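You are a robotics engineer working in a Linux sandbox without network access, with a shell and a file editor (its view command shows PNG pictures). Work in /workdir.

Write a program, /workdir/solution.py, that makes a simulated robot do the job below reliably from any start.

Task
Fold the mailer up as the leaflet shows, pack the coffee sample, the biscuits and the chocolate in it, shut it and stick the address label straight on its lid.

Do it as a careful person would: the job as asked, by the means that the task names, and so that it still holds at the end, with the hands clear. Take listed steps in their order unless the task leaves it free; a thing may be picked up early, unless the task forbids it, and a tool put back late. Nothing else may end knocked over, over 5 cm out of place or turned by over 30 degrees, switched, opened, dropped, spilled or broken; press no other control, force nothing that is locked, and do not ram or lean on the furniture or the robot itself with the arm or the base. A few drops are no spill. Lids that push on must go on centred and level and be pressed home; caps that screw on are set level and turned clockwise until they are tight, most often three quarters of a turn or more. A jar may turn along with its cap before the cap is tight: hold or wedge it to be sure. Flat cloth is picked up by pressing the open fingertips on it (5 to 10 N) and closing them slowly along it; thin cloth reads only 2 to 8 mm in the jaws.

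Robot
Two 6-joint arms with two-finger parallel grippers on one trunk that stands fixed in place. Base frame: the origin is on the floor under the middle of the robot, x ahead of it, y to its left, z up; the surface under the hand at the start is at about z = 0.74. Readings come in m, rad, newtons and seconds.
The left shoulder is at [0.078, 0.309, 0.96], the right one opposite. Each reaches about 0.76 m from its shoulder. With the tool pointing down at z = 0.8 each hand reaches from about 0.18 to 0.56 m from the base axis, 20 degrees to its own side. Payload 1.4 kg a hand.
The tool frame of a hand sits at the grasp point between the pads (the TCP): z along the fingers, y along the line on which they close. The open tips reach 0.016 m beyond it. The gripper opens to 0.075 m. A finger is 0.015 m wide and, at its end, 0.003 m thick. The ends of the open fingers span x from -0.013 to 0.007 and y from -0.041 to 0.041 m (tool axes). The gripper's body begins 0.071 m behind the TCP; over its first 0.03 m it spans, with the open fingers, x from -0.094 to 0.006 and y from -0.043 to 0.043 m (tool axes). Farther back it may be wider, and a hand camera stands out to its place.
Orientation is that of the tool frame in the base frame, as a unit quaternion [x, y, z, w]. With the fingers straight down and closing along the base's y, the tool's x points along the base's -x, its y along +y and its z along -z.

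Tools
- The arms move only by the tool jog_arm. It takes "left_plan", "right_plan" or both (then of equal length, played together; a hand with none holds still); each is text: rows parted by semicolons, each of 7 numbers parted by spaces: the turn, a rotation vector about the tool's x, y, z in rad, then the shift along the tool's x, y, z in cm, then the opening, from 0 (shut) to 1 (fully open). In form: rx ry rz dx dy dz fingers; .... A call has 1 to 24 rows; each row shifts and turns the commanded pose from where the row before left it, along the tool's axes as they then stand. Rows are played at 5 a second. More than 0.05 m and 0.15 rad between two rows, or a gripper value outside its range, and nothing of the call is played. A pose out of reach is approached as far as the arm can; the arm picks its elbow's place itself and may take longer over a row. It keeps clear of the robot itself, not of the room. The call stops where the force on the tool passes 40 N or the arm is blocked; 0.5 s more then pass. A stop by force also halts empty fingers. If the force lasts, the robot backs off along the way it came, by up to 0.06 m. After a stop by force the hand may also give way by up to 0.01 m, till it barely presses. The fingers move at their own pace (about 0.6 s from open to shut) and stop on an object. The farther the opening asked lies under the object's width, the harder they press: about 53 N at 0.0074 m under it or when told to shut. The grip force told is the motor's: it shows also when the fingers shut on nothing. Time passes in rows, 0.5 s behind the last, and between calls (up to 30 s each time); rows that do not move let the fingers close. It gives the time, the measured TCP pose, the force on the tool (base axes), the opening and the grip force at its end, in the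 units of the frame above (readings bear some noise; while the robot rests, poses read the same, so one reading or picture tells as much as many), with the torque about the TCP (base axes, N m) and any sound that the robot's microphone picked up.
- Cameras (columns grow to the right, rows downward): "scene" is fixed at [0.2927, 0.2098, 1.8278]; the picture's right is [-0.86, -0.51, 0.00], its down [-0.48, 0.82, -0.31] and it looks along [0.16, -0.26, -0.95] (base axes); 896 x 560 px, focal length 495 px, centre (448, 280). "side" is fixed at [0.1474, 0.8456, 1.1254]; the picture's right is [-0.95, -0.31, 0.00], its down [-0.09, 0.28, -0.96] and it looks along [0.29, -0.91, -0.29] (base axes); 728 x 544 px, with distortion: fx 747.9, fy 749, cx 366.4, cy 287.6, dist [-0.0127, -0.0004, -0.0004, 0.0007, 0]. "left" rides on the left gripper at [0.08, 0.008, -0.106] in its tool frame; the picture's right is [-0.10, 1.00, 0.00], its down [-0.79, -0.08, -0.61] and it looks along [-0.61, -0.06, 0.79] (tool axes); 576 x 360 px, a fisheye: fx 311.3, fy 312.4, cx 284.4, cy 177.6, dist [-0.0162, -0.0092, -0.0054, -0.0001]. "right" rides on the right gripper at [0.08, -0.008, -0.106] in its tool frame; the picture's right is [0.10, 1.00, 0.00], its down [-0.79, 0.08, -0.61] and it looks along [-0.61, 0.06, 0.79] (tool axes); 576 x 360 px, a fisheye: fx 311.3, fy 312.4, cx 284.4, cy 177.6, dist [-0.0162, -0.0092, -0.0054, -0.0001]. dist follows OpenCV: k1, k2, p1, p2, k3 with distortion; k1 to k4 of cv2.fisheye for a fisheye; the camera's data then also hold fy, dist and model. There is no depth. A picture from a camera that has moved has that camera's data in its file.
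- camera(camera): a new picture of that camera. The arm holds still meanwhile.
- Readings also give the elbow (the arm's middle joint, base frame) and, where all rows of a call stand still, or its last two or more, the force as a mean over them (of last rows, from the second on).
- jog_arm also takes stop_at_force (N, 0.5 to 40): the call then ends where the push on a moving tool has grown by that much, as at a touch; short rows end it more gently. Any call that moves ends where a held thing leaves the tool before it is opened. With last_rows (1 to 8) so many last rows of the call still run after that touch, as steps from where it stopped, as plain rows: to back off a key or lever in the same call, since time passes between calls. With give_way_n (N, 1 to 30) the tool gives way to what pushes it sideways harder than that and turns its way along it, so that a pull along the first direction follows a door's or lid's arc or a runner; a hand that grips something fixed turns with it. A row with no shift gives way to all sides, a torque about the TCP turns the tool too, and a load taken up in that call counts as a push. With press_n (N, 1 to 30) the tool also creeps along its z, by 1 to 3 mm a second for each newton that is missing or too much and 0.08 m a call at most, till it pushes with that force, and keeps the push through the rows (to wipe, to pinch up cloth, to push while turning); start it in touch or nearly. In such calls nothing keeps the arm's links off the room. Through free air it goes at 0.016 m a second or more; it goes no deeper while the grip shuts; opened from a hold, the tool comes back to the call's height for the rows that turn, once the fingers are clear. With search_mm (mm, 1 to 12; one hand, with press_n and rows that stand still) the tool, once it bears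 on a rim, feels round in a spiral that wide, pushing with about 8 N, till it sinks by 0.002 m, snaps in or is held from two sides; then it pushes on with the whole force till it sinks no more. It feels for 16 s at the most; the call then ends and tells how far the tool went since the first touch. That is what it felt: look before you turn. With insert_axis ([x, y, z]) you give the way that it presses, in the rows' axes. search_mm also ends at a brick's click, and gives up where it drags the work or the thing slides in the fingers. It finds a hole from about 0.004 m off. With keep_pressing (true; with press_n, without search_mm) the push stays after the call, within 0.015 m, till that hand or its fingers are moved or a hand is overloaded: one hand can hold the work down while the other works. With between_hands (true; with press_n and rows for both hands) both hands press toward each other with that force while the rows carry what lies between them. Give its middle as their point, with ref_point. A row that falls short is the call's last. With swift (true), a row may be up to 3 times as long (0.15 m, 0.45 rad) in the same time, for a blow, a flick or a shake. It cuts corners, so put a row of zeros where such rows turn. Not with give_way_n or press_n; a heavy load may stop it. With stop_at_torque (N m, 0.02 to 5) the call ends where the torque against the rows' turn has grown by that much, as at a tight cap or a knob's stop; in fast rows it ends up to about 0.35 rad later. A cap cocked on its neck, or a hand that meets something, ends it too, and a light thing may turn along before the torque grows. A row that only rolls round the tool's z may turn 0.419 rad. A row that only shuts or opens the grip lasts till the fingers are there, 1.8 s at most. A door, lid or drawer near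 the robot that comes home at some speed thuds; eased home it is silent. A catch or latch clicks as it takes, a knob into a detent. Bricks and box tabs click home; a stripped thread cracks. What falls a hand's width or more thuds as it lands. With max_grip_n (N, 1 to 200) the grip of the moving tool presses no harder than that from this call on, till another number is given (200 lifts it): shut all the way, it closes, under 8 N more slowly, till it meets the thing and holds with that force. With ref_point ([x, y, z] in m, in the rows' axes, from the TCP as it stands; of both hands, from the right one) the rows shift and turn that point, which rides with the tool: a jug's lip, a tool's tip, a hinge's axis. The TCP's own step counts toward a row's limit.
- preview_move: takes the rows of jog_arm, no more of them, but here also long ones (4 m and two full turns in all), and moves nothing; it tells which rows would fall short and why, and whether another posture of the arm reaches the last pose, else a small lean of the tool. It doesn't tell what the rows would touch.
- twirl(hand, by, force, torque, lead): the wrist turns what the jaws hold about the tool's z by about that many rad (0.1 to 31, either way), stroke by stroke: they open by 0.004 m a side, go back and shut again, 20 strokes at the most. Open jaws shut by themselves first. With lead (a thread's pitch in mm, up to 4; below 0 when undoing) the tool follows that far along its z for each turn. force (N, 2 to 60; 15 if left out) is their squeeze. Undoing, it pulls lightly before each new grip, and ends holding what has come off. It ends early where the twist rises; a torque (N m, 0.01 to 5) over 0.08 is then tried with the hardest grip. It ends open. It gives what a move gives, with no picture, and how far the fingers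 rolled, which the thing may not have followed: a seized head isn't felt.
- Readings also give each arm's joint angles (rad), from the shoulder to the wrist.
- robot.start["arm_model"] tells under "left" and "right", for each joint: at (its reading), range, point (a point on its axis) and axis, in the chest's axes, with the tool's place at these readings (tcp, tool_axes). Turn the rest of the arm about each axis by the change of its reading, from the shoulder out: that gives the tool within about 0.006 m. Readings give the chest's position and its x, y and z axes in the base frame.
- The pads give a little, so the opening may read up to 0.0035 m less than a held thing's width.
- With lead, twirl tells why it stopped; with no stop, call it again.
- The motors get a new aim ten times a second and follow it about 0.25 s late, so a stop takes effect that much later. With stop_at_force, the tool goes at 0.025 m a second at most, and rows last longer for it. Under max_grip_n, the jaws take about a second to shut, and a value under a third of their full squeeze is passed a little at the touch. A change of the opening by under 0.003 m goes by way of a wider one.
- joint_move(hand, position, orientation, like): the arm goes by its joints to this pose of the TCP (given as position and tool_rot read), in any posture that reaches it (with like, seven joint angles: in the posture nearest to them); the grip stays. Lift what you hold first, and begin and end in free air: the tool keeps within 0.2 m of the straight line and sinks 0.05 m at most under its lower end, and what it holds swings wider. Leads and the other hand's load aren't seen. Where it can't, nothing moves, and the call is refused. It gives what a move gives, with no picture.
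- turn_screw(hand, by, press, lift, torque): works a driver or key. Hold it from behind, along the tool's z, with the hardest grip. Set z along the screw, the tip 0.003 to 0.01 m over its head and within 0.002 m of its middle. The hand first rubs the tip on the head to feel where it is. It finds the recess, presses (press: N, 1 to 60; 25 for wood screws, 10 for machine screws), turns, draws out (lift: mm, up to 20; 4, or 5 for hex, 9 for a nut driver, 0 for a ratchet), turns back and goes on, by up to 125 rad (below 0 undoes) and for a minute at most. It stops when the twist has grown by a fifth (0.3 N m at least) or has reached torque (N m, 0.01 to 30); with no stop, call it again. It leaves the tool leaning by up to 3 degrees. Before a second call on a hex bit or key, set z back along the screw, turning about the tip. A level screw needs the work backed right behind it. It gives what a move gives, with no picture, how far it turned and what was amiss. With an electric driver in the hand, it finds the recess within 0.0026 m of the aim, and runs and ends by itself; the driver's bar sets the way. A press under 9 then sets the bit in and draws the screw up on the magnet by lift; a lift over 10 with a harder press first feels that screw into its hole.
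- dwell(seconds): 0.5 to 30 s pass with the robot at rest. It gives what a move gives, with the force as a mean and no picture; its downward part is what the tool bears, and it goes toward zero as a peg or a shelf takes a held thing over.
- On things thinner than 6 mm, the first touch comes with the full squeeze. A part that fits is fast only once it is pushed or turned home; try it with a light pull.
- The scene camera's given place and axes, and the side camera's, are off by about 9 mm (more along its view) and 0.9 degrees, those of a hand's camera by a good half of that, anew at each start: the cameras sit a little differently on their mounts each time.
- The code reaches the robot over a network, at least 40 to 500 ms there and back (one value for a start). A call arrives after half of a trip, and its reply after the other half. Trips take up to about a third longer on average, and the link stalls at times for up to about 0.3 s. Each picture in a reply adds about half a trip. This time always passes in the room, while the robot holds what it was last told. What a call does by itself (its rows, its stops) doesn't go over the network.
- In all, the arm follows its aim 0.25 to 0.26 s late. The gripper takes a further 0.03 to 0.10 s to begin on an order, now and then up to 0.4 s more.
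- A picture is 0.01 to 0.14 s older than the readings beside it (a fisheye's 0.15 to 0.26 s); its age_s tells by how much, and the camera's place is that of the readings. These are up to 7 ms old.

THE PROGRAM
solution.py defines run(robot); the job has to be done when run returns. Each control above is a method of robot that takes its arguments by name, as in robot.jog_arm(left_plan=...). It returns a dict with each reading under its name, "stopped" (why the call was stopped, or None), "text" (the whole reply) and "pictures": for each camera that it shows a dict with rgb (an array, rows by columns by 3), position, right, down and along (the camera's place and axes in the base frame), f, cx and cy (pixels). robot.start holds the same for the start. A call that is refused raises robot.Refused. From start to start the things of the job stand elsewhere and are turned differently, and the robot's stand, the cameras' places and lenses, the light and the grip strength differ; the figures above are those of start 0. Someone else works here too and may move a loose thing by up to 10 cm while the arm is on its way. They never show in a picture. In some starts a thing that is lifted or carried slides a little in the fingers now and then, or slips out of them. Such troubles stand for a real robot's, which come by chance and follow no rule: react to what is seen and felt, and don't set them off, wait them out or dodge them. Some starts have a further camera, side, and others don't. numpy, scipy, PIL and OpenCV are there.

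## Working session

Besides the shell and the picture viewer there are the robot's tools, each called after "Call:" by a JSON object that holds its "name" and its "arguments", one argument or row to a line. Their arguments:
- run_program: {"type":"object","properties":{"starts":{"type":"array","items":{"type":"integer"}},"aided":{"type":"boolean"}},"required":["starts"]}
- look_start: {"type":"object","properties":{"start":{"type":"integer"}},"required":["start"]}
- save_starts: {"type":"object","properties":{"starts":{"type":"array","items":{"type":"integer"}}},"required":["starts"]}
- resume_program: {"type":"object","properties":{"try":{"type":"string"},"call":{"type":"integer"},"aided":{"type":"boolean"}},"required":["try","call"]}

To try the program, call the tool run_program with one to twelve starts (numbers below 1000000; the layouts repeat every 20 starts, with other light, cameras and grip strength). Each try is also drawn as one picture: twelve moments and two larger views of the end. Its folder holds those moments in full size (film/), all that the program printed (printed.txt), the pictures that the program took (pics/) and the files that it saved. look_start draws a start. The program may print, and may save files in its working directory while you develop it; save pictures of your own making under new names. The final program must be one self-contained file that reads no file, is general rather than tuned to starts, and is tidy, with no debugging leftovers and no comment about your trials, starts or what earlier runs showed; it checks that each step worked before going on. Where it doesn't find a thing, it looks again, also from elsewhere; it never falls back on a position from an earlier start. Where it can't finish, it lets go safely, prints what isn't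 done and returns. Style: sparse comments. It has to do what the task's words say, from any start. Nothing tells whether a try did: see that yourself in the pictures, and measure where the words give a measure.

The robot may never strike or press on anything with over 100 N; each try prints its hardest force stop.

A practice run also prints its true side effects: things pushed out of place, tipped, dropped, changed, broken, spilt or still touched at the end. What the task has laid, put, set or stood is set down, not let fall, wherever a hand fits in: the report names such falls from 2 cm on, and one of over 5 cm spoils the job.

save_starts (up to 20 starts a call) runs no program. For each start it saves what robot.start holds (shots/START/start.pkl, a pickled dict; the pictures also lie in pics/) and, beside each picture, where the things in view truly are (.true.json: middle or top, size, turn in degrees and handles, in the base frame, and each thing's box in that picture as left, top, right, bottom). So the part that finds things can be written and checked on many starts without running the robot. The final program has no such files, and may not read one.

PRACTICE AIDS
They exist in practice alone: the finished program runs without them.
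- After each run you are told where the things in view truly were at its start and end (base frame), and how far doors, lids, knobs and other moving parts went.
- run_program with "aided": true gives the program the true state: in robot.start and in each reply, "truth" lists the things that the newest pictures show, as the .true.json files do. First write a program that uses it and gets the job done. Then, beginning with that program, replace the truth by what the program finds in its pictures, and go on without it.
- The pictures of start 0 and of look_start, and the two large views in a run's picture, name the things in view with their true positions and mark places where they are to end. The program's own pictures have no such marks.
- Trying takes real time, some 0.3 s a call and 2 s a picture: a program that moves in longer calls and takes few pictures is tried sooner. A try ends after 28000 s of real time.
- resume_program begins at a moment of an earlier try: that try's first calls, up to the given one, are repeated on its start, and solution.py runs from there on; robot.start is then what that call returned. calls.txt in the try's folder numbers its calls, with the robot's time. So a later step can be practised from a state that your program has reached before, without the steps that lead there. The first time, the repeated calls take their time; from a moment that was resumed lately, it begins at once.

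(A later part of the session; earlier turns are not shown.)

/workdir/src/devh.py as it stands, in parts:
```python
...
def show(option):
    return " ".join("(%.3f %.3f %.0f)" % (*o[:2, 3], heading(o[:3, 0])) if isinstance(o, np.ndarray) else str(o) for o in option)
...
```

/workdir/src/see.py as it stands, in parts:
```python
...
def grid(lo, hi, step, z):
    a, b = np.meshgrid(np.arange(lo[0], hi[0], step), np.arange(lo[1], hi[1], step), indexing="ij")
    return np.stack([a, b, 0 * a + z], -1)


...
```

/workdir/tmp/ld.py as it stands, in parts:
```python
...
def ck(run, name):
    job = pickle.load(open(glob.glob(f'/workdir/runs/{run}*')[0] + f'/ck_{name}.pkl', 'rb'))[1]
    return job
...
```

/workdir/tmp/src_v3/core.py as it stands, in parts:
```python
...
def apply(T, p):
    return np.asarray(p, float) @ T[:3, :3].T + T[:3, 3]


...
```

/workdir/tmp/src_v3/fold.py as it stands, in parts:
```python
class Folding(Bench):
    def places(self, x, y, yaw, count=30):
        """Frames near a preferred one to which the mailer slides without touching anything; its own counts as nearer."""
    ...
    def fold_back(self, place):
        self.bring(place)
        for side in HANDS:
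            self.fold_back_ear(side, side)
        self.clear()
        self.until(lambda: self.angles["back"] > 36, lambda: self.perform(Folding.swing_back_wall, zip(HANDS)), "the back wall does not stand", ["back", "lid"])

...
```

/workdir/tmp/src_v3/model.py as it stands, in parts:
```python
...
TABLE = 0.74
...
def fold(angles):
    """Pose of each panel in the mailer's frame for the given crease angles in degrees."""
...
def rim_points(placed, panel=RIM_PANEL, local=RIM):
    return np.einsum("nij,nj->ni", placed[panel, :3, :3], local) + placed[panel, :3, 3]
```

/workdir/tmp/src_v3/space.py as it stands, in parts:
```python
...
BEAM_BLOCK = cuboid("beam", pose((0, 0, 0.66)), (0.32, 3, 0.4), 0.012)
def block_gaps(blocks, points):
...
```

```bash
cd /workdir; cat lg.sh; for s in 37 26 22 31 21 27 33 35; do echo "=== $s"; grep -E "MISHAP|STAGE|CRASH|STOPPED|END" runs/082_start$s/dbg.txt | cut -c1-260 | head -14; done
```

```text
#!/bin/bash
# lg.sh run [from-pattern] [width] : compact logs of all starts of a run
for d in /workdir/runs/$1*; do echo == $(basename $d); sed -n "/${2:-calibration}/,\$p" $d/dbg.txt | grep -v "chose take_side\|chose room\|gripped" | sed -E 's/ \{.(prev|came).*//; s/\(the readings.*//; s/; the commanded pose.*//; s/ [LR]bear=(9[0-9]|100)\/(89|90)//g; s/ [LR]top=80\/8[0-9]//g; s/  */ /g; s/\[ /[/g; s/ \]/]/g; s/ $//' | grep -vE "see.*\) err \[-?[0-2]\.[0-9]? -?[0-2]\.[0-9]?\] -?[01]\.[0-9] [0-9/]*$" | cut -c1-${3:-170}; done
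=== 37
[358] STOPPED stopped in row 5 (left hand): the force on the tool passed its limit at 40 N (the readings are from after the stop); the commanded pose is now the measured one
[358] MISHAP the front flap does not stand a move ended early: stopped in row 5 (left hand): the force on the tool passed its limit at 40 N (the readings are from after the stop); the commanded pose is now the measured one
[395] STOPPED stopped in row 4 (left hand): the force on the tool passed its limit at 40 N (the readings are from after the stop); the commanded pose is now the measured one
[395] MISHAP the front flap does not stand a move ended early: stopped in row 4 (left hand): the force on the tool passed its limit at 40 N (the readings are from after the stop); the commanded pose is now the measured one
[430] STOPPED stopped in row 4 (left hand): the force on the tool passed its limit at 40 N (the readings are from after the stop); the commanded pose is now the measured one
[430] MISHAP the front flap does not stand a move ended early: stopped in row 4 (left hand): the force on the tool passed its limit at 40 N (the readings are from after the stop); the commanded pose is now the measured one
[526] CRASH TimeoutError('stage too long') ['fold_up:2207', 'attempt:2196', 'fold_front:1542', 'until:1309', '<lambda>:1542', 'sweep_ear:1645', 'work:1379', 'press:1390', 'move:788', 'play:747', 'call:719', 'call:2263']
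[526] END real=1745 pics=93
=== 26
[1284] STAGE FAILED the lid is not shut (it did not take)
[1287] CRASH Failed('the left hand has no room (beam)') ['shut_and_label:2215', 'attempt:2202', 'choose:1294', 'choose:1284', 'finish:2190', 'stick_label:2069', 'until:1309', 'transfer:2066', 'fetch:2062', 'choose:1294', 'choose:1284', '<lambda>:2062', 'peel_l
[1287] END real=3858 pics=231
=== 22
[525] STOPPED stopped in row 1 (left hand): the held thing left the tool; the commanded pose is now the measured one
[1111] STAGE FAILED the right wing is not folded in (it did not take)
[1263] CRASH Failed('the right wing is not folded in (it did not take)') ['shut_and_label:2215', 'attempt:2202', 'finish:2189', 'close:1915', 'until:1319']
[1263] END real=4460 pics=218
=== 31
[571] MISHAP the left wall is not locked the left hand has no room (tuck)
[644] STOPPED stopped in row 2 (left hand): the held thing left the tool; the commanded pose is now the measured one
[647] STOPPED stopped in row 1 (left hand): the held thing left the tool; the commanded pose is now the measured one
[697] STOPPED stopped in row 18 (left hand): the force on the tool passed its limit at 40 N (the readings are from after the stop); the commanded pose is now the measured one
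[697] MISHAP the left wall is not locked a move ended early: stopped in row 18 (left hand): the force on the tool passed its limit at 40 N (the readings are from after the stop); the commanded pose is now the measured one
[819] STOPPED stopped in row 8 (left hand): the arm was blocked; the commanded pose is now the measured one
[819] MISHAP the left wall is not locked a move ended early: stopped in row 8 (left hand): the arm was blocked; the commanded pose is now the measured one
[820] STAGE FAILED the left hand has no free way
[820] CRASH Failed('the left hand has no free way') ['fold_up:2209', 'attempt:2199', 'clear:1418', 'park:1341', 'go:1334']
[820] END real=2593 pics=134
=== 21
[543] STOPPED stopped in row 2 (left hand): the held thing left the tool; the commanded pose is now the measured one
[639] STOPPED stopped in row 5 (right hand): the held thing left the tool; the commanded pose is now the measured one
[641] STOPPED stopped in row 6 (right hand): the held thing left the tool; the commanded pose is now the measured one
[643] STOPPED stopped in row 6 (right hand): the held thing left the tool; the commanded pose is now the measured one
[981] STOPPED stopped in row 19 (right hand): the held thing left the tool; the commanded pose is now the measured one
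[1123] MISHAP the label is not on the lid the left hand has no room (beam)
[1127] MISHAP the label is not on the lid the left hand has no room (beam)
[1131] MISHAP the label is not on the lid the left hand has no room (beam)
[1135] MISHAP the label is not on the lid the left hand has no room (beam)
[1139] MISHAP the label is not on the lid the left hand has no room (beam)
[1142] STAGE FAILED the label is not on the lid (the left hand has no room (beam))
[1145] CRASH Failed('the left hand has no room (beam)') ['shut_and_label:2215', 'attempt:2202', 'choose:1294', 'choose:1284', 'finish:2190', 'stick_label:2069', 'until:1309', 'transfer:2066', 'fetch:2062', 'choose:1294', 'choose:1284', '<lambda>:2062', 'peel_l
[1145] END real=4307 pics=238
=== 27
[527] STOPPED stopped in row 2 (left hand): the held thing left the tool; the commanded pose is now the measured one
[637] STOPPED stopped in row 2 (right hand): the held thing left the tool; the commanded pose is now the measured one
[1025] STOPPED stopped in row 19 (right hand): the held thing left the tool; the commanded pose is now the measured one
[1148] MISHAP the label is not on the lid the left hand has no room (beam)
[1152] MISHAP the label is not on the lid the left hand has no room (beam)
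[1156] MISHAP the label is not on the lid the left hand has no room (beam)
[1160] MISHAP the label is not on the lid the left hand has no room (beam)
[1164] MISHAP the label is not on the lid the left hand has no room (beam)
[1167] STAGE FAILED the label is not on the lid (the left hand has no room (beam))
[1170] CRASH Failed('the right hand has no room (reach)') ['shut_and_label:2215', 'attempt:2202', 'choose:1294', 'choose:1284', 'finish:2189', 'close:1915', 'until:1309', '<lambda>:1915', 'fold_wing:1949', 'take_tuck:1939', 'approach:1347', 'plan:1273']
[1170] END real=3806 pics=230
=== 33
[468] MISHAP the right wall is not locked the left hand has no room (left front ear)
[596] MISHAP the right wall is not locked a move ended early: the arm has no room
[629] MISHAP the right wall is not locked a move ended early: the arm has no room
[780] CRASH TimeoutError('stage too long') ['fold_up:2209', 'attempt:2196', 'fold_side:1674', 'clear:1417', 'let_go:1403', 'move:788', 'play:747', 'call:719', 'call:2263']
[780] END real=3130 pics=147
=== 35
[98] STAGE FAILED the left hand has no room (reach)
[109] CRASH Failed('the left hand has no room (reach)') ['fold_up:2206', 'attempt:2202', 'choose:1294', 'choose:1284', 'fold_back:1515', 'until:1309', '<lambda>:1515', 'choose:1294', 'choose:1284', 'swing_back_wall:1521', 'take_side:1460', 'approach:1347', 'pl
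[109] END real=632 pics=34
```

```bash
cd /workdir && for s in 24 29 38 23; do echo "=== $s"; grep -E "MISHAP|STAGE|CRASH|STOPPED|END|label|probe (bent|in|home)" runs/082_start$s/dbg.txt | cut -c1-200 | head -30; done
```

```text
=== 24
[103] STOPPED stopped in row 15 (left hand): the force on the tool passed its limit at 40 N (the readings are from after the stop); the commanded pose is now the measured one
[103] MISHAP the left back ear flap does not stand a move ended early: stopped in row 15 (left hand): the force on the tool passed its limit at 40 N (the readings are from after the stop); the command
[562] STOPPED stopped in row 2 (left hand): the held thing left the tool; the commanded pose is now the measured one
[665] STOPPED stopped in row 6 (right hand): the force on the tool passed its limit at 40 N (the readings are from after the stop); the commanded pose is now the measured one
[665] MISHAP the right wall is not locked a move ended early: stopped in row 6 (right hand): the force on the tool passed its limit at 40 N (the readings are from after the stop); the commanded pose i
[684] STOPPED stopped in row 21 (right hand): the held thing left the tool; the commanded pose is now the measured one
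[1202]    probe bent [2.5 0.2] lid=64 tuck=91 Lwing=101 Rwing=96
[1207]    probe in [2.5 0.2] lid=76 tuck=96 Lwing=101 Rwing=96
[1212]    probe home [1.5 0.1] lid=99 tuck=80 back=83 front=88
[1261] MISHAP the label is not on the lid the left hand has no room (beam)
[1265] MISHAP the label is not on the lid the left hand has no room (beam)
[1269] MISHAP the label is not on the lid the left hand has no room (beam)
[1273] MISHAP the label is not on the lid the left hand has no room (beam)
[1277] MISHAP the label is not on the lid the left hand has no room (beam)
[1280] STAGE FAILED the label is not on the lid (the left hand has no room (beam))
[1316]    label r tip [-27.    0.4   1.3] miss [-0.5  0.4  1.3] w 21.7 f [ 0. -1.  2.]
[1345]    held label 0.99
[1345]    label miss [-2.8  1.3 -2.2] [-0.6 -0.   0.7]
[1349]    held label 0.99
[1349]    label miss [-1.8 -3.6 -1.4] [ 0.  0. -0.]
[1356]    held label 0.96
[1356]    label miss [1.1 0.1 0.9] [-0.1 -0.   0.2]
[1377]  chose smooth_label 0 left lack 0.0
[1413]    label on lid (array([10.8, -1.7]), np.float64(-0.34870846620310575))
[1413] CHECKPOINT stick_label t=1975 real=4893 pics=260 {'prev': 917, 'jog_': 2486, 'came': 813, 'dwel': 44} cpu 478
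[1413] END real=4893 pics=260
=== 29
[625] STOPPED stopped in row 2 (left hand): the held thing left the tool; the commanded pose is now the measured one
[725] STOPPED stopped in row 7 (right hand): the held thing left the tool; the commanded pose is now the measured one
[1221]    probe bent [-0.9 -3.1] lid=55 tuck=106 Lwing=96 Rwing=96
[1226]    probe in [-0.9 -3.1] lid=72 tuck=110 Lwing=96 Rwing=96
[1231]    probe home [ 0.1 -3.1] lid=99 tuck=80 back=83 front=88
[1298]    label r tip [-27.5   0.5  -1.1] miss [-1.   0.5 -1.1] w 21.9 f [ 2.  1. -1.]
[1332]    held label 0.91
[1332]    label miss [-3.3  3.  -2.6] [-0.2  0.   0.3]
[1338]    held label 0.90
[1338]    label miss [0.8 1.  0.7] [-0.1 -0.   0.1]
[1358]  chose smooth_label 0 left lack 0.0
[1398]    label on lid (array([ 3.5, -4.4]), np.float64(-1.0392183651326012))
[1398] CHECKPOINT stick_label t=2036 real=4786 pics=245 {'prev': 903, 'jog_': 2561, 'came': 794, 'dwel': 49} cpu 371
[1398] END real=4786 pics=245
=== 38
[378] STOPPED stopped in row 4 (right hand): the force on the tool passed its limit at 40 N (the readings are from after the stop); the commanded pose is now the measured one
[378] MISHAP the front flap does not stand a move ended early: stopped in row 4 (right hand): the force on the tool passed its limit at 40 N (the readings are from after the stop); the commanded pose 
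[414] STOPPED stopped in row 4 (right hand): the force on the tool passed its limit at 40 N (the readings are from after the stop); the commanded pose is now the measured one
[414] MISHAP the front flap does not stand a move ended early: stopped in row 4 (right hand): the force on the tool passed its limit at 40 N (the readings are from after the stop); the commanded pose 
[607] STOPPED stopped in row 6 (left hand): the held thing left the tool; the commanded pose is now the measured one
[709] STOPPED stopped in row 3 (right hand): the held thing left the tool; the commanded pose is now the measured one
[1000] MISHAP the coffee sample is not packed the coffee sample is not to be seen
[1018] MISHAP the coffee sample is not packed the coffee sample is not to be seen
[1198] STOPPED stopped in row 19 (left hand): the held thing left the tool; the commanded pose is now the measured one
[1349]    probe bent [ 1.8 -0.4] lid=57 tuck=105 Lwing=98 Rwing=94
[1354]    probe in [ 2.8 -0.4] lid=72 tuck=106 Lwing=98 Rwing=94
[1359]    probe home [ 1.8 -0.4] lid=99 tuck=80 back=83 front=90
[1428]    label r tip [-25.9   0.1   0.8] miss [0.6 0.1 0.8] w 22.3 f [-5.  1.  2.]
[1459]    held label 0.95
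[1459]    label miss [-1.5 10.4 -1.5] [ 1.3  0.  -1.3]
[1469]    held label 0.92
[1469]    label miss [ 0.2 -0.2  0.2] [ 1.1 -0.  -1.1]
[1479]    held label 0.89
[1479]    label miss [0.6 2.8 0.6] [ 0.2  0.  -0.2]
[1487]    held label 0.86
[1487]    label miss [-0.7 -0.5 -0.7] [ 0.5  0.  -0.5]
[1508]  chose smooth_label 0 left lack 0.4
[1549]    label on lid (array([ 8.4, -2.4]), np.float64(4.604811105187076))
[1549] CHECKPOINT stick_label t=1664 real=4076 pics=255 {'prev': 666, 'jog_': 2202, 'came': 616, 'dwel': 38} cpu 419
[1549] END real=4076 pics=255
=== 23
[954] STOPPED stopped in row 1 (left hand): the held thing left the tool; the commanded pose is now the measured one
[956] STOPPED stopped in row 1 (left hand): the held thing left the tool; the commanded pose is now the measured one
[1080]    probe bent [ 2.3 -0.8] lid=57 tuck=103 Lwing=98 Rwing=94
[1085]    probe in [ 2.3 -0.8] lid=73 tuck=105 Lwing=98 Rwing=94
[1090]    probe home [2.3 0.2] lid=99 tuck=80 back=84 front=86
[1140]    probe bent [-9.6 -0.5] lid=99 tuck=80 Rwing=94
[1145]    probe in [-9.6 -0.5] lid=99 tuck=80 Lwing=98 Rwing=94
[1150]    probe home [-9.6 -0.5] lid=99 tuck=80 back=84 front=86
[1190]    probe bent [-2.9 -0.9] lid=99 tuck=80 Lwing=98 Rwing=94
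[1195]    probe in [-2.9 -0.9] lid=99 tuck=80 Lwing=98 Rwing=94
[1200]    probe home [-2.9 -0.9] lid=99 tuck=80 back=84 front=86
[1212] STAGE FAILED the lid is not shut (it did not take)
[1216]   plan peel_label fetch right lack 4.2 beam choice 0
[1230]    label r tip [-26.7  -0.5  -0.1] miss [-0.2 -0.5 -0.1] w 22.2 f [-4.  0. -1.]
[1233]   plan lay_label transfer right lack 4.2 beam choice 0
[1248]   plan lay_label transfer right lack 4.5 beam choice 0
[1259]    held label 0.36
[1259]   plan lay_label transfer right lack 4.3 beam choice 0
[1278]  chose smooth_label 0 left lack 0.0
[1319]    label on lid (array([13.5, -3.3]), np.float64(-4.200793665513622))
[1319] CHECKPOINT stick_label t=1465 real=3767 pics=247 {'prev': 582, 'jog_': 1994, 'came': 643, 'dwel': 43} cpu 390
[1319] END real=3767 pics=247
```

```bash
cd /workdir && cat runs/082_start35/dbg.txt | cut -c1-330; cat src/rig.py
```

```text
[43] calibration [6, 6] 0.70
[44] CHECKPOINT cal t=69 real=181 pics=14 {'prev': 35, 'jog_': 60, 'came': 49} cpu 21
[48]  chose fold_back_ear 0 left left lack 0.0
[60]  see (0.328 -0.130 7) err [0.6 0.4] 0.1 392/473 
[71]  see (0.328 -0.129 7) err [0.6 0.5] 0.0 402/473 Lbear=22/23 
[87]  see (0.328 -0.130 6) err [0.5 0.1] -0.0 542/611 
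[91]    over l tip [91.4 51.1  8. ] miss [ 1.3 -4.3 -1. ] w 0.0 f [-6.  8.  7.]
[97]  see (0.328 -0.130 6) err [0.7 0.1] -0.0 482/516 Lbear=96/95 
[97] CHECKPOINT fold_back_ear_left_left t=134 real=378 pics=30 {'prev': 61, 'jog_': 150, 'came': 100, 'dwel': 4} cpu 38
[98] STAGE FAILED the left hand has no room (reach)
[109]  see (0.327 -0.130 6) err [0.5 0.2] -0.1 1031/1055 back=-1 lid=1 front=1/-0 Louter=-0 Ltop=-1 Linner=0 Router=1/0 Rtop=-1/-0 Rinner=-1/-0 tuck=3 Lfear=-2 Lbear=98 Lwing=0 Rfear=-0/-0 Rbear=1/0 Rwing=1/0 
[109] CRASH Failed('the left hand has no room (reach)') ['fold_up:2206', 'attempt:2202', 'choose:1294', 'choose:1284', 'fold_back:1515', 'until:1309', '<lambda>:1515', 'choose:1294', 'choose:1284', 'swing_back_wall:1521', 'take_side:1460', 'approach:1347', 'plan:1273']
[109] END real=632 pics=34


class Failed(Exception):
    pass


TIP = vec(0, 0, 0.016)
OPEN = 0.075
FRICTION = np.radians([0.3, 0.72, 0.58, 0.46, 0.4, 0.47])
PLAY = np.radians([0.12, 0.05, 0.05, 0.2, 0.2, 0.6])
STIFFNESS = vec(75, 75, 75, 12, 12, 10)
FLEX = np.radians([0, 0.06, 0.04, 0.45, 0.5, 0])
# Calibration of an arm: joint offsets, shift and tilt of its base, shift and turn of its camera, wrist flex.
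CAL_SIGMA = np.r_[[0.012, 0.02, 0.02, 0.04, 0.04, 0.06], [0.01] * 3, [0.008] * 3, [0.004] * 3, [0.007] * 3, [0.003] * 2]


def tool(web, lean=0.0, toward=None):
    """Fingers down with their webs at one heading, then leant to point toward another (degrees)."""
    toward = web if toward is None else toward
    return rot(rz(toward)[:, 1], -lean) @ rz(web) @ DOWN


def at_tip(p, R, tip=TIP):
    return pose(np.asarray(p, float) - R @ tip, R)


@dataclass
class Step:
    """A true pose of the tool, the force to exert there, the opening, and the speed of the way to it."""
    pose: np.ndarray
    push: tuple = (0, 0, 0)
    width: float = None
    speed: float = None


class Arm:
    def __init__(self, name, start):
        self.name, self.side = name, SIDES[name]
        self.chain = Chain(start["arm_model"][name], np.array(start["chest position"]))
        self.cal, self.load = np.zeros(len(CAL_SIGMA)), np.zeros((0, 4))
        self.holding = self.leaving = None
        self.take(start)
        self.grip = min(1.0, self.width / OPEN)
        self.rebase()

    def take(self, reply):
        self.read = pose(reply[self.name + "_position"], Rot.from_quat(reply[self.name + "_tool_rot"]).as_matrix())
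        self.q = self.chain.ik(self.read)[0]
        self.width = reply[self.name + "_grip_width"]
        self.force = np.array(reply[self.name + "_force"])

    def rebase(self, sent=None):
        self.sent, self.aim, self.lead, self.push = self.read if sent is None else sent, self.read, np.zeros(6), np.zeros(3)

    def error(self, q, cal=None):
        """The motion that takes the tool from where it is read to where it is."""
        cal = self.cal if cal is None else cal
        T, pts, axes = self.chain.frames(q)
        masses = np.array([(pts[1] + pts[2]) / 2, (pts[2] + pts[3]) / 2, pts[3], apply(T, (-0.04, 0, -0.11))])
        lever = masses[None] - pts[:, None]
        torque = 9.81 * (lever[..., 0] * axes[:, None, 1] - lever[..., 1] * axes[:, None, 0])
        load = (torque * vec(1.4, 1.0, 0.5, 1.0) * (np.arange(6)[:, None] <= vec(1, 2, 3, 5))).sum(1)
        flex = FLEX + np.r_[0, 0, 0, cal[18:20], 0]
        base = pose(pts[0]) @ twist(cal[6:12]) @ pose(-pts[0])
        return base @ self.chain.fk(q + cal[:6] + flex * load) @ inv(T)

    def true(self, read):
        return self.error(self.chain.ik(read)[0]) @ read

    def as_read(self, goal):
        read = goal
        for _ in range(4):
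            read = inv(self.error(self.chain.ik(read)[0])) @ goal
        return read

    @property
    def pose(self):
        return self.true(self.read)

    @property
    def goal(self):
        return self.true(self.aim)

    @property
    def tip(self):
        return apply(self.pose, TIP)

    def room(self, goal):
        return self.chain.ik(self.as_read(goal))[1]

    def bent(self, aim, push, lead=0):
        """The motion from a pose as read to the command that pushes there, with the joints led on by their friction."""
        q = self.chain.ik(aim)[0]
        T, points, axes = self.chain.frames(q)
        return self.chain.fk(q + lead + np.cross(axes, apply(T, TIP) - points) @ push / STIFFNESS) @ inv(T)

    def row(self, aim, lead, grip):
        self.aim, self.lead, self.grip = aim, lead, grip
        return self.bent(aim, self.push, lead) @ aim, grip


def plans(arms, rows):
    """The arguments of a call for rows that hold a commanded pose and an opening for each arm."""
    out = {}
    for arm, column in zip(arms, zip(*rows)):
        poses = [arm.sent] + [T for T, _ in column]
        steps = [inv(A) @ B for A, B in zip(poses, poses[1:])]
        numbers = [[*rotvec(T[:3, :3]), *T[:3, 3] * 100, grip] for T, (_, grip) in zip(steps, column)]
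        out[arm.name + "_plan"] = ";".join(" ".join("%.5f" % x for x in row) for row in numbers)
    return out


class Rig:
    """Both arms and the cameras. Without a robot it only pretends to move, for rehearsals."""

    def __init__(self, robot):
        self.robot = robot
        self.arms = {name: Arm(name, robot.start) for name in HANDS}
        self.left, self.right = self.arms["left"], self.arms["right"]
        self.scene_cal = np.zeros(6)
        self.heard = ""

    def other(self, arm):
        return self.left if arm is self.right else self.right

    def call(self, tool, **arguments):
        try:
            reply = getattr(self.robot, tool)(**arguments)
        except self.robot.Refused as e:
            raise Failed(f"a call was refused: {e}")
        self.heard += reply["text"]
        return reply

    def play(self, commands, **options):
        """Plays lists of commanded poses and openings."""
        if self.robot is None:
            for arm in commands:
                arm.read, arm.width = arm.aim, arm.grip * OPEN
            return
        todo, spare = list(zip(*commands.values())), 8
        while todo:
            rows, sent = [], [a.sent for a in commands]
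            while todo and len(rows) < 24:
                parts = int((np.array([gap(S, T) for S, (T, _) in zip(sent, todo[0])]) / (0.048, 0.145)).max()) + 1
                rows.append([(blend(S, T, 1 / parts), grip) for S, (T, grip) in zip(sent, todo[0])])
                sent = [T for T, _ in rows[-1]]
                todo = todo[parts == 1:]
            # A row that falls short would shift all later ones unnoticed, so it is left out.
            if max(distance(arm.sent, T) for row in rows for arm, (T, _) in zip(commands, row)) > 0.008:
                short = re.findall(r"fall short: row (\d+)", self.call("preview_move", **plans(commands, rows))["text"])
                if short:
                    k = min(map(int, short))
                    rows, todo, spare = rows[:k - 1], rows[k:] + todo, spare - 1
            stopped = None
            if rows:
                reply = self.call("jog_arm", **plans(commands, rows), **options)
                stopped = reply["stopped"]
                for arm, (T, _) in zip(commands, rows[-1]):
                    arm.sent = T
                for arm in self.arms.values():
                    arm.take(reply)
            if stopped and "left the tool" in stopped and spare > 0:
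                others = {a: (a.sent, a.grip) for a in self.arms.values() if a not in commands}
                for arm in self.arms.values():
                    arm.sent = arm.read
                near = np.argmin([sum(gap(a.read, T)[0] for a, (T, _) in zip(commands, row)) for row in rows])
                todo = [(*row, *others.values()) for row in rows[near:] + todo]
                commands, spare = [*commands, *others], spare - 2
            elif stopped or spare < 0:
                for arm in self.arms.values() if stopped else commands:
                    arm.rebase(None if stopped else arm.sent)
                raise Failed(f"a move ended early: {stopped or 'the arm has no room'}")

    def move(self, paths, speed=0.16, spin=24.0, settle=False):
        """Takes the arms together through their lists of steps or true poses."""
        paths = {a: [s if isinstance(s, Step) else Step(s) for s in (p if isinstance(p, list) else [p])] for a, p in paths.items()}
        marks = {a: [(a.aim, a.push, a.grip)] for a in paths}
        for k in range(max(map(len, paths.values()))):
            legs, n = {}, 1
            for a, path in paths.items():
                step, (aim, push, grip) = path[min(k, len(path) - 1)], marks[a][-1]
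                goal = a.as_read(step.pose)
                legs[a] = aim, goal, push, np.array(step.push, float), grip if step.width is None else step.width / OPEN
                shift, turn = gap(aim, goal)
                n = max(n, 5 * shift / (step.speed or speed), 5 * np.degrees(turn) / spin, np.abs(step.push - push).max() / 4)
            n = int(np.ceil(n - 0.1))
            for a, (aim, goal, push, force, grip) in legs.items():
                marks[a] += [(blend(aim, goal, s), push + s * (force - push), grip) for s in np.arange(1, n + 1) / n]
        joints = {a: a.chain.ik(np.array([m[0] for m in marks[a]])) for a in paths}
        for a, (_, room) in joints.items():
            if room[1:].min() < min(0.01, room[0] - 0.005):
                raise Failed(f"the {a.name} arm cannot reach {np.round(marks[a][-1][0][:3, 3], 3)}")
        rows = {a: [] for a in paths}
        for a, (q, _) in joints.items():
            for (aim, a.push, grip), change in zip(marks[a][1:], np.diff(q, axis=0)):
                rows[a].append(a.row(aim, np.clip(a.lead + 6 * change, -FRICTION, FRICTION), grip))
        self.play(rows)
        if settle:
            self.settle(*paths)

    def settle(self, *arms, within=0.0008):
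        """Takes up what friction has left between the aim and the reading."""
        for _ in range(4):
            rows = {}
            for a in arms:
                shift, turn = gap(a.aim, a.read)
                if shift > within or turn > 0.008:
                    miss = a.chain.ik(a.aim)[0] - a.q
                    pulling = miss * (a.lead + miss) > 0.5 * FRICTION * np.abs(miss)
                    lead = np.where(pulling, a.lead + miss, 0.8 * FRICTION * np.sign(miss))
                    lead = np.clip(np.where(np.abs(miss) > 0.0012, lead, a.lead), -3 * FRICTION, 3 * FRICTION)
                    rows[a] = [a.row(a.aim, lead, a.grip)]
            if not rows:
                return
            self.play(rows)

    def set_width(self, arm, width, **options):
        self.play({arm: [arm.row(arm.aim, arm.lead, width / OPEN)]}, **options)

    def wait(self, seconds):
        if self.robot:
            self.call("dwell", seconds=seconds)

    def grip(self, arm, least, most):
        """Shuts the fingers and makes sure that they hold something of that width."""
        self.set_width(arm, 0)
        note("  gripped", arm.name, arm.width * 1e3) if self.robot else None
        if self.robot and not least <= arm.width <= most:
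            raise Failed(f"the {arm.name} hand missed its grip")

    def look(self, arm=None):
        """A picture from a hand or the scene camera, placed where the camera truly is."""
        name = arm.name if arm else "scene"
        view = View(self.call("camera", camera=name)["pictures"][name])
        view.told, view.hand = view.T, arm and arm.name
        if arm:
            view.q, view.tool, view.width = arm.q, arm.read, arm.width
        view.T, balls = self.placed(view), []
        for each in self.arms.values():
            _, _, centres, radii = arm_balls(each, each.read, each.width)
            balls.append(np.c_[apply(each.error(each.q), centres), radii])
        view.prepare(np.concatenate(balls))
        return view

    def placed(self, view, cal=None):
        if view.hand is None:
            return view.told @ twist(self.scene_cal if cal is None else cal)
        arm = self.arms[view.hand]
        cal = arm.cal if cal is None else cal
        return arm.error(view.q, cal) @ view.told @ twist(cal[12:18])
```

```bash
cd /workdir && cat src/space.py src/track.py
```

```text
LIMB_RADII = vec(50, 42, 40, 38, 36, 43, 41, 42, 33, 42, 42) / 1000
REACH = vec(0.45, 0.45, 0.35, 0.27, 0.2, 0.1)
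FINGER = np.array([(5, 14, 1.8), (-3, 14, 1.8), (4.5, 6, 2.7), (-9, 6, 2.5), (3.5, -3, 3.6), (-16, -2, 3), (-6, -4, 3.4),
                   (2.5, -12, 4.6), (-23, -10, 3.6), (-10, -15, 4.6), (1.5, -22, 5.8), (-31, -18, 4.2), (-15, -27, 6),
                   (0, -34, 7.2), (-39, -27, 5), (-25, -40, 7.5), (-1.5, -47, 8.7), (-48, -35, 5.5), (-58, -43, 6),
                   (-3, -61, 10), (-23, -60, 10), (-44, -57, 10), (-70, -52, 7), (-85, -60, 9)]) / 1000
BODY = np.array([(x, y, -84, 13) for x in (-14, -44, -74) for y in (-31, 0, 31)]
                + [(-44, 0, -110, 30), (-44, 0, -138, 30), (-80, 0, -105, 14), (0, 0, -123, 7), (16, 0, -123, 7),
                   (32, 0, -123, 7), (48, 0, -123, 7), (64, 0, -123, 7), (87, 0, -116, 19)]) / 1000


def hand_balls(width, side):
    """The hand as balls (x, y, z, radius) in its tool frame; those nearest the fingertips come first."""
    fingers = [(x, s * (width / 2 + r), z, r) for x, z, r in FINGER for s in (1, -1)]
    body = BODY.copy()
    body[-1, 1] = side * 0.008
    return np.r_[fingers, body]


def arm_balls(arm, tools, width):
    """Joint angles, their margin, and the balls of hand and arm, for tool poses as they are read."""
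    q, margin, limb = arm.chain.solve(tools)
    hand = np.r_[hand_balls(width, arm.side), arm.load]
    centres = np.einsum("...ij,kj->...ki", tools[..., :3, :3], hand[:, :3]) + tools[..., None, :3, 3]
    return q, margin, np.concatenate([centres, limb], -2), np.r_[hand[:, 3], LIMB_RADII]


def commanded(centres, bent):
    """The balls of an arm as the robot's own guard sees them while the hand pushes."""
    hand = centres[..., :-len(LIMB_RADII), :]
    return np.concatenate([apply(bent, hand), centres[..., -len(LIMB_RADII):, :]], -2)


def block(name, frame, outline, half, margin):
    """A convex prism about the plane z = 0 of a frame: its side planes, its middle plane, half its height."""
    edge = np.roll(outline, -1, 0) - outline
    out = np.c_[edge[:, 1], -edge[:, 0]] / np.linalg.norm(edge, axis=1, keepdims=True)
    sides = np.c_[out, 0 * out[:, 0], -dot(out, outline)][np.argsort(-dot(edge, edge))]
    planes = np.r_[np.resize(sides, (8, 4)), [(0, 0, 1, 0)]] @ inv(frame)
    return name, planes, half, margin


def cuboid(name, frame, size, margin):
    return block(name, frame, rectangle(*size[:2]), size[2] / 2, margin)


def card_blocks(frame, angles, margin=0.005):
    return [block(name, frame @ T, PANELS[name][3], HALF, margin) for name, T in zip(NAMES, fold(angles))]


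TABLE_BLOCK = cuboid("table", pose((0.5, 0, TABLE - 0.1)), (2, 3, 0.2), 0.008)
BEAM_BLOCK = cuboid("beam", pose((0, 0, 0.66)), (0.32, 3, 0.4), 0.012)


def block_gaps(blocks, points):
    planes, half = np.array([b[1] for b in blocks], np.float32), np.array([b[2] for b in blocks], np.float32)
    flat = points.reshape(-1, 3).astype(np.float32)
    d = (planes[..., :3].reshape(-1, 3) @ flat.T).reshape(len(blocks), 9, -1) + planes[..., 3:]
    side, up = d[:, :8].max(1), np.abs(d[:, 8]) - half[:, None]
    gaps = np.hypot(np.maximum(side, 0), np.maximum(up, 0)) + np.minimum(np.maximum(side, up), 0)
    return gaps.reshape(len(blocks), *points.shape[:-1])


class Clearance:
    """Tells by how much poses of one arm lack room, with the other arm at the given steps."""

    def __init__(self, arm, other, steps):
        self.arm = arm
        read, true, radii = [np.full((1, 3), 9.0)], [np.full((1, 3), 9.0)], [[0]]
        for step in steps:
            T = other.as_read(step.pose)
            _, _, centres, r = arm_balls(other, T, other.width if step.width is None else step.width)
            read.append(commanded(centres, other.bent(T, step.push))), true.append(apply(step.pose @ inv(T), centres)), radii.append(r)
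        self.others, self.other_radii = (np.concatenate(read), np.concatenate(true)), np.concatenate(radii)

    def lack(self, reads, error, width, blocks, tip=None, bent=np.eye(4)):
        """Shortfall in m for each kind of obstacle; things may come close near the touching point, tip."""
        q, room, centres, radii = arm_balls(self.arm, reads, width)
        true = np.einsum("...ij,...kj->...ki", error[..., :3, :3], centres) + error[..., None, :3, 3]
        centres = commanded(centres, bent)
        need = np.array([b[3] for b in blocks])[:, None] + 0 * radii
        if tip is not None:
            hand = hand_balls(width, self.arm.side)
            close = np.r_[0.1 * np.linalg.norm(hand[:, :3] - tip, axis=1) - 0.004, [-0.005] * len(self.arm.load)]
            need[:, :len(close)] = np.minimum(need[:, :len(close)], close)
        rows = [*(need[:, None] + radii - block_gaps(blocks, true)).max(-1)]
        rows.append((BEAM_BLOCK[3] + radii - np.minimum(*block_gaps([BEAM_BLOCK], np.array([centres, true]))[0])).max(-1))
        near = 0 * rows[0] - 1
        for mine, theirs in zip((centres, true), self.others):
            d = cdist(mine.reshape(-1, 3), theirs) - self.other_radii
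            near = np.maximum(near, (0.01 + radii - d.min(1).reshape(len(reads), -1)).max(-1))
        return np.array(rows + [near, (0.07 - room) / 5]), q


@dataclass
class Touch:
    """Where a point of the hand is to be, with the hand's preferred turn and how far that may give (degrees)."""
    at: np.ndarray
    turn: np.ndarray
    blocks: list
    tip: np.ndarray
    width: float
    give: tuple
    push: tuple = (0, 0, 0)
    speed: float = None
    angles: dict = None


def fit_path(clearance, touches, supple=15.0):
    """Steps through the touches with the turns of the hand that have room and change least; and what room lacks."""
    arm = clearance.arm
    spans = np.max([t.give for t in touches], 0)
    grid = np.stack(np.meshgrid(*[np.linspace(-1, 1, 9 if s > 20 else 5) if s else [0] for s in spans]), -1).reshape(-1, 3)
    total, trail, last = 0, [], None
    for t in touches:
        tilt = grid * t.give
        R = Rot.from_euler("z", tilt[:, 2:], True).as_matrix() @ t.turn @ Rot.from_euler("xy", tilt[:, :2], True).as_matrix()
        poses = pose(t.at - R @ t.tip, R)
        nominal = at_tip(t.at, t.turn, t.tip)
        error = arm.error(arm.chain.ik(nominal)[0])
        lack, q = clearance.lack(inv(error) @ poses, error, t.width, t.blocks, t.tip, arm.bent(inv(error) @ nominal, t.push))
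        cost = (grid ** 2).sum(1) + (np.maximum(lack, 0) / 0.001).sum(0) + ((np.maximum(lack, 0) / 0.002) ** 2).sum(0)
        cost += ((np.clip(lack + 0.012, 0, 0.012) / 0.012) ** 2).sum(0)
        back = None
        if last is not None:
            change = total[:, None] + cdist(last[0], tilt, "sqeuclidean") / supple ** 2 + 100 * (cdist(last[1], q, "chebyshev") > 1.6)
            back, total = change.argmin(0), change.min(0)
        total, last = total + cost, (tilt, q)
        trail.append((t, poses, lack, back, tilt))
    k, steps, worst = total.argmin(), [], (0, "")
    for t, poses, lack, back, tilt in trail[::-1]:
        steps.insert(0, Step(poses[k], t.push, t.width, t.speed))
        names = [b[0] for b in t.blocks] + ["beam", "other arm", "reach"]
        worst = max(worst, (lack[:, k].max(), names[lack[:, k].argmax()]))
        trace(t, tilt[k], lack[:, k], names)
        k = None if back is None else back[k]
    return steps, worst


def find_way(clearance, goal, width, blocks):
    """True poses along a free way of the arm to a goal, or None."""
    arm, rng = clearance.arm, np.random.default_rng(0)
    ends = np.array([arm.aim, arm.as_read(goal)])
    qs = arm.chain.ik(ends)[0]
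    errors = np.array([arm.error(q) for q in qs])

    def lacking(q):
        reads = arm.chain.fk(q)
        far = cdist(q, qs)
        share = far[:, 0] / (far.sum(1) + 1e-9)
        error = errors[0] + share[:, None, None] * (errors[1] - errors[0])
        return np.max([clearance.lack(reads, error, w, blocks)[0] for w in {width, arm.grip * OPEN}], 0), far

    allowed = np.maximum(lacking(qs)[0], 0) + 0.001

    def free(q):
        lack, far = lacking(q)
        return (lack <= (allowed[:, None] * np.clip(2 - far / 0.15, 0, 1)).max(-1)).all(0)

    def advance(a, b):
        """The farthest point that is reached on the line from a to b."""
        line = np.linspace(a, b, 2 + int(np.abs((b - a) * REACH).sum() / 0.012))
        for k in range(0, len(line), 16):
            ok = free(line[k:k + 16])
            if not ok.all():
                return line[max(0, k + ok.argmin() - 2)]
        return b

    trees, route = ([[qs[0]]], [[qs[1]]]), list(qs) if np.allclose(advance(*qs), qs[1]) else None
    for k in range(0 if route else 500):
        size, T = rng.random() * min(0.5 + k / 40, 1.3), blend(*ends, rng.choice([k % 2, k % 2, 0.25, 0.5, 0.75]))
        T = pose(T[:3, 3] + size * rng.normal((-0.02, arm.side * 0.03, 0.1), 0.07), Rot.from_rotvec(size * rng.normal(0, 0.2, 3)).as_matrix() @ T[:3, :3])
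        q, halves = np.clip(arm.chain.ik(T)[0], arm.chain.lo + 0.1, arm.chain.hi - 0.1), [None, None]
        for side in (k % 2, 1 - k % 2):
            branch = min(trees[side], key=lambda b: np.linalg.norm((b[-1] - q) * REACH) + 0.01 * len(b))
            q = advance(branch[-1], q)
            halves[side] = branch + [q]
            if not np.allclose(q, branch[-1]):
                trees[side].append(halves[side])
        if np.allclose(halves[0][-1], halves[1][-1]):
            nodes, route = halves[0] + halves[1][-2::-1], [qs[0]]
            while len(nodes) > 1:
                far = next(j for j in range(len(nodes) - 1, 0, -1) if j == 1 or np.allclose(advance(nodes[0], nodes[j]), nodes[j]))
                nodes = nodes[far:]
                route.append(nodes[0])
            break
    if route is None:
        return None
    legs = [np.linspace(a, b, 2 + int(max(np.abs(b - a).max() / 0.14, np.linalg.norm((b - a) * REACH) / 0.04)))[1:] for a, b in zip(route, route[1:])]
    return [arm.true(T) for T in arm.chain.fk(np.concatenate(legs))[:-1]] + [goal]


def find_mailer(view, angles, near, span, turn):
    """The mailer's frame by a search for its outline, or None."""
    faces = [apply(T, np.c_[pts, 0 * pts[:, 0]]) for T, (_, _, _, pts) in zip(fold(angles), PANELS.values())]
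    yaws = heading(near[:3, 0]) + np.arange(-turn, turn + 1, 3)
    frame, score = view.match(view.evidence("card"), faces, TABLE + HALF, near[:2, 3], vec(*span), yaws, 0.005)
    return frame if score > 0.2 else None


def card_edges(view, T, placed, reach):
    """The rim points that a camera at T sees as edges, where the picture shows them, and how clearly."""
    M, P = placed[RIM_PANEL, :3, :3], rim_points(placed)
    along, out = np.einsum("nij,nj->ni", M, np.cross(UP, RIM_OUT)), np.einsum("nij,nj->ni", M, RIM_OUT)
    px, ahead, outside, above = view.project(P + 0.001 * np.array([0 * P, along, out, M[:, :, 2]]), T)
    n = (ahead - px)[:, ::-1] * (1, -1) / (np.linalg.norm(ahead - px, axis=1, keepdims=True) + 1e-9)
    n *= np.sign(dot(outside - px, n) + 1e-12)[:, None]
    local = RIM + HALF * np.sign(dot(above - px, n))[:, None] * UP
    px = view.project(rim_points(placed, RIM_PANEL, local), T)
    k = np.flatnonzero((px > 3).all(1) & (px < vec(*view.light.shape[::-1]) - 4).all(1) & (apply(inv(T), P)[:, 2] > 0.01))
    if len(k):
        k = k[np.isfinite(sample(view.light, px[k]))]
    if not len(k):
        return k, local[k], n[k], px[k], np.zeros(0), np.zeros(0)
    beyond = px[k] + vec(1.5, 4, min(reach, 12))[:, None, None] * n[k]
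    depth, first = (a.reshape(3, -1) for a in cast(placed, T[:3, 3], view.rays(beyond.reshape(-1, 2)) @ T[:3, :3].T))
    free = (first < 0).all(0)
    behind = depth - np.linalg.norm(P[k] - T[:3, 3], axis=1)
    inner = (first[0] == first[1]) & (first[0] >= 0) & (behind[:2] > 0.008).all(0) & (dot(M[k, :, 2], placed[first[0], :3, 2]) ** 2 < 0.8)
    target, strength = find_steps(view.brown, px[k], n[k], reach)
    shade, contrast = find_steps(view.light, px[k], n[k], reach, signed=False)
    target, strength = np.where(free[:, None], target, shade), np.where(free, strength / 0.08, contrast / 0.12)
    use = (free | inner) & np.isfinite(strength)
    k = k[use]
    return k, local[k], n[k], target[use], strength[use], dot(target[use] - px[k], n[k])


def fit_card(views, state, x, sigma, reaches):
    """Fits x, where state(x) gives the cameras' poses in the mailer's frame and the crease angles."""
    def match(x, reach):
        cams, angles = state(x)
        found = [card_edges(view, T, fold(angles), reach) for view, T in zip(views, cams)]

        def misses(x):
            cams, angles = state(x)
            placed, r = fold(angles), []
            for view, T, (k, local, n, target, strength, _) in zip(views, cams, found):
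                r.append(dot(view.project(rim_points(placed, RIM_PANEL[k], local), T) - target, n)[strength > 1])
            return np.concatenate(r)

        return misses, sum(len(f[0]) for f in found)

    return fit_edges(match, x, sigma, reaches)


def agreement(views, frame, angles):
    """Grows with each predicted edge point that the pictures show, and falls with each that they do not."""
    total, placed = 0, fold(angles)
    for view in views:
        reach = 5 if view.hand else 2
        _, _, _, _, strength, miss = card_edges(view, inv(frame) @ view.T, placed, reach)
        total += (np.clip(strength - 0.3, 0, 1) * (1 - 0.5 * (miss / reach) ** 2) - 0.55).sum()
    return total


def shapes(part, angles):
    """The states that a part of the mailer may be found in."""
    if part in SIDES:
        rolls = [(0, 0, 0), (15, 0, 0), (30, 10, 0), (42, 30, 2), (50, 44, 2), (60, 44, 2), (50, 44, 30), (51, 45, 62), (66, 45, 72)]
        return [dict(zip(side_parts(part), roll)) for roll in rolls + [ROLLED] * int(angles[f"{part} inner"] > 55)]
    return [{part: a} for a in range(-56 * ("front ear" in part), 49 if part == "floor" else 113, 8)]


def track(views, frame, angles, parts, habit):
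    """The mailer's frame and crease angles after the given parts may have moved; corrects the views' poses too."""
    def refine(frame, angles, names, reaches):
        hands = [view for view in views if view.hand]

        def state(x):
            T = frame @ pose((*x[:2], 0), rz(x[2]))
            cams = {view: view.T @ twist(x[3 + 6 * k:]) for k, view in enumerate(hands)}
            bent = {**angles, **dict(zip(names, x[3 + 6 * len(hands):]))}
            return [inv(T) @ cams.get(view, view.T) for view in views], bent, T

        sigma = [0.006, 0.006, 2] + ([0.0015] * 3 + [0.007] * 3) * len(hands) + [8] * len(names)
        x = np.r_[np.zeros(3 + 6 * len(hands)), [angles[name] for name in names]]
        x, _, agree, seen = fit_card(views, lambda x: state(x)[:2], x, sigma, reaches)
        return *state(x)[::-1], agree, seen

    found = find_mailer(views[0], angles, frame, (0.13, 0.13), 39)
    tries = [refine(start, angles, [], (12, 7, 4)) for start in (frame, found) if start is frame or start is not None and distance(start, frame) > 0.008]
    frame, _, cams, _, _ = max(tries, key=lambda t: t[3])
    told = [view.T for view in views]
    for view, T in zip(views, cams):
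        view.T = frame @ T
    for part in parts:
        angles = {**angles, **max([{}] + shapes(part, angles), key=lambda s: agreement(views, frame, {**angles, **s}) - habit * bool(s))}
    for view, T in zip(views, told):
        view.T = T
    frame, angles, cams, agree, seen = refine(frame, angles, [name for part in parts for name in shapes(part, angles)[0]], (8, 5, 3))
    for view, T in zip(views, cams):
        view.T = frame @ T
    return frame, angles, agree, seen
```

```bash
cd /workdir/tmp && cat > t1.py <<'EOF'
from ld import *
job = ck('082_start35','fold_back_ear_left_left')
for a in job.rig.arms.values(): print(a.name, np.degrees(a.cal[:6]).round(1), (a.cal[6:9]*1e3).round(1), np.degrees(a.cal[9:12]).round(1), np.degrees(a.chain.lo).round(), np.degrees(a.chain.hi).round())
print(show([job.frame]))
import copy
for k,T in enumerate(job.places(0.345,-0.03,0)):
    t=copy.deepcopy(job)
    try: t.fold_back(T); print(k, show([T]), 'ok', t.lack); break
    except Failed as e:
        import traceback
        print(k, show([T]), e, [f.name for f in traceback.extract_tb(sys.exc_info()[2])][1:])
    if k>5: break
EOF
V=1 python3 t1.py 2>&1 | cut -c1-220 | head -60
```

```text
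left [-0.2 -1.   0.8  0.1  0.5  0.6] [-2.8  0.7 -0.9] [ 0.2 -0.6  0.1] [-148.  -88.    2.  -88.    2. -118.] [173. 118. 175.  88. 178. 118.]
right [-0.3 -0.9  0.8  0.6 -2.9 -1. ] [ 5.6  3.8 -1.4] [-0.2 -0.6 -0.1] [-148.  -88.    2.  -88.    2. -118.] [173. 118. 175.  88. 178. 118.]
(0.328 -0.130 6)
  plan approach take_side left lack 0.0  choice 0
 chose take_side 0 left left (0.305 -0.080 0) lack 0.0
  plan approach take_side left lack 0.0  choice 0
  plan work lift_edge right lack 0.0  choice 0
  plan work lift_edge left lack 0.0  choice 0
  plan work fold_over right lack 0.0  choice 0
  plan approach take_side right lack 8.9 beam choice 2
   option 0 left the right hand has no room (beam)
  plan approach take_side left lack 0.3 beam choice 2
  plan approach take_side right lack 37.1 beam choice 2
   option 1 right the right hand has no room (beam)
0 (0.305 -0.080 0) the right hand has no room (beam) ['g', 'fold_back', 'until', '<lambda>', 'perform', 'choose', 'choose', 'swing_back_wall', 'take_side', 'approach', 'plan']
  plan work lift_edge right lack 0.0  choice 0
  plan work lift_edge left lack 0.0  choice 0
  plan work fold_over right lack 0.0  choice 0
  plan work fold_over left lack 0.0  choice 0
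  plan approach take_side right lack 0.0  choice 0
  plan approach take_side left lack 16.6 beam choice 2
   option 0 left the left hand has no room (beam)
  plan approach take_side left lack 0.0  choice 0
  plan approach take_side right lack 8.9 beam choice 2
   option 1 right the right hand has no room (beam)
1 (0.328 -0.130 6) the right hand has no room (beam) ['g', 'fold_back', 'until', '<lambda>', 'perform', 'choose', 'choose', 'swing_back_wall', 'take_side', 'approach', 'plan']
  plan approach take_side left lack 0.0  choice 0
 chose take_side 0 left left (0.305 -0.105 0) lack 0.0
  plan approach take_side left lack 0.0  choice 0
  plan work lift_edge right lack 0.0  choice 0
  plan work lift_edge left lack 0.0  choice 0
  plan work fold_over right lack 0.0  choice 0
  plan approach take_side right lack 10.3 beam choice 2
   option 0 left the right hand has no room (beam)
  plan approach take_side left lack 1.8 reach choice 2
  plan approach take_side right lack 38.6 beam choice 2
   option 1 right the right hand has no room (beam)
2 (0.305 -0.105 0) the right hand has no room (beam) ['g', 'fold_back', 'until', '<lambda>', 'perform', 'choose', 'choose', 'swing_back_wall', 'take_side', 'approach', 'plan']
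  plan approach take_side left lack 0.0  choice 0
 chose take_side 0 left left (0.305 -0.130 0) lack 0.0
  plan approach take_side left lack 0.0  choice 0
  plan work lift_edge right lack 0.0  choice 0
  plan work lift_edge left lack 0.0  choice 0
  plan work fold_over right lack 0.0  choice 0
  plan approach take_side right lack 11.8 beam choice 2
   option 0 left the right hand has no room (beam)
  plan approach take_side left lack 2.4 beam choice 0
  plan approach take_side right lack 40.2 beam choice 2
   option 1 right the right hand has no room (beam)
3 (0.305 -0.130 0) the right hand has no room (beam) ['g', 'fold_back', 'until', '<lambda>', 'perform', 'choose', 'choose', 'swing_back_wall', 'take_side', 'approach', 'plan']
  plan approach take_side left lack 0.4 reach choice 0
 chose take_side 0 left left (0.325 -0.130 -9) lack 0.4
  plan approach take_side left lack 0.4 reach choice 0
  plan work lift_edge right lack 0.0  choice 0
  plan work lift_edge left lack 0.0  choice 0
  plan work fold_over right lack 0.0  choice 0
  plan work fold_over left lack 0.0  choice 0
  plan approach take_side right lack 3.9 beam choice 2
  plan approach take_side left lack 0.0  choice 0
   option 0 left the left arm cannot reach [ 0.4 -0.1  0.8]
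```

```bash
cd /workdir/tmp && cat > t1.py <<'EOF'
from ld import *
import matplotlib
EOF
python3 t1.py 2>&1 | tail -1; cat > t1.py <<'EOF'
from ld import *
job = ck('082_start35','fold_back_ear_left_left')
def draw(job, frames, fn):
    img=np.full((700,1100,3),255,np.uint8)
    def px(p): return (int(550-p[1]*700), int(700-(p[0]-0.0)*700))
    g=grid((0,-0.78),(1.0,0.78),0.004,TABLE+0.002)
    for z,c in ((0.002,(180,180,180)),(0.06,(120,120,220))):
        g[...,2]=TABLE+z
        gaps=block_gaps([BEAM_BLOCK,*job.things.values()],g).min(0)
        for p in g[gaps<0]: cv2.circle(img,px(p),1,c,-1)
    for T,c in frames:
        for p in apply(T,rim_points(fold(job.angles))): cv2.circle(img,px(p),1,c,-1)
    cv2.imwrite(fn,img)
draw(job,[(job.frame,(0,0,0))],'m.png')
print([show([T]) for T in job.places(0.345,-0.03,0)])
print(job.things.keys())
EOF
python3 t1.py; ls ../runs/082_start35/pics | head -50 | tr '\n' ' '
```

```text
ModuleNotFoundError: No module named 'matplotlib'
['(0.305 -0.080 0)', '(0.328 -0.130 6)', '(0.305 -0.105 0)', '(0.305 -0.130 0)', '(0.325 -0.130 -9)', '(0.325 -0.155 0)', '(0.305 -0.155 0)', '(0.325 -0.155 -9)', '(0.325 -0.180 0)', '(0.305 -0.180 0)', '(0.345 -0.180 -9)', '(0.325 -0.180 -9)']
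dict_keys(['board', 'feeder', 'leaflet'])
000_left.json 000_left.png 000_right.json 000_right.png 000_scene.json 000_scene.png 000_side.json 000_side.png 003_scene.json 003_scene.png 006_left.json 006_left.png 010_left.json 010_left.png 014_left.json 014_left.png 017_left.json 017_left.png 021_left.json 021_left.png 024_left.json 024_left.png 031_right.json 031_right.png 035_right.json 035_right.png 039_right.json 039_right.png 042_right.json 042_right.png 046_right.json 046_right.png 050_right.json 050_right.png 054_scene.json 054_scene.png 055_scene.json 055_scene.png 056_left.json 056_left.png 057_right.json 057_right.png 058_scene.json 058_scene.png 071_scene.json 071_scene.png 072_left.json 072_left.png 073_right.json 073_right.png 
```

```bash
cd /workdir/tmp && python3 - <<'EOF'
import cv2, numpy as np
a=cv2.imread('m.png'); b=cv2.imread('../runs/082_start35/pics/058_scene.png')
a=cv2.resize(a,(880,560)); cv2.imwrite('m2.png',np.hstack([a,b]))
EOF
```

```text
(no output)
```

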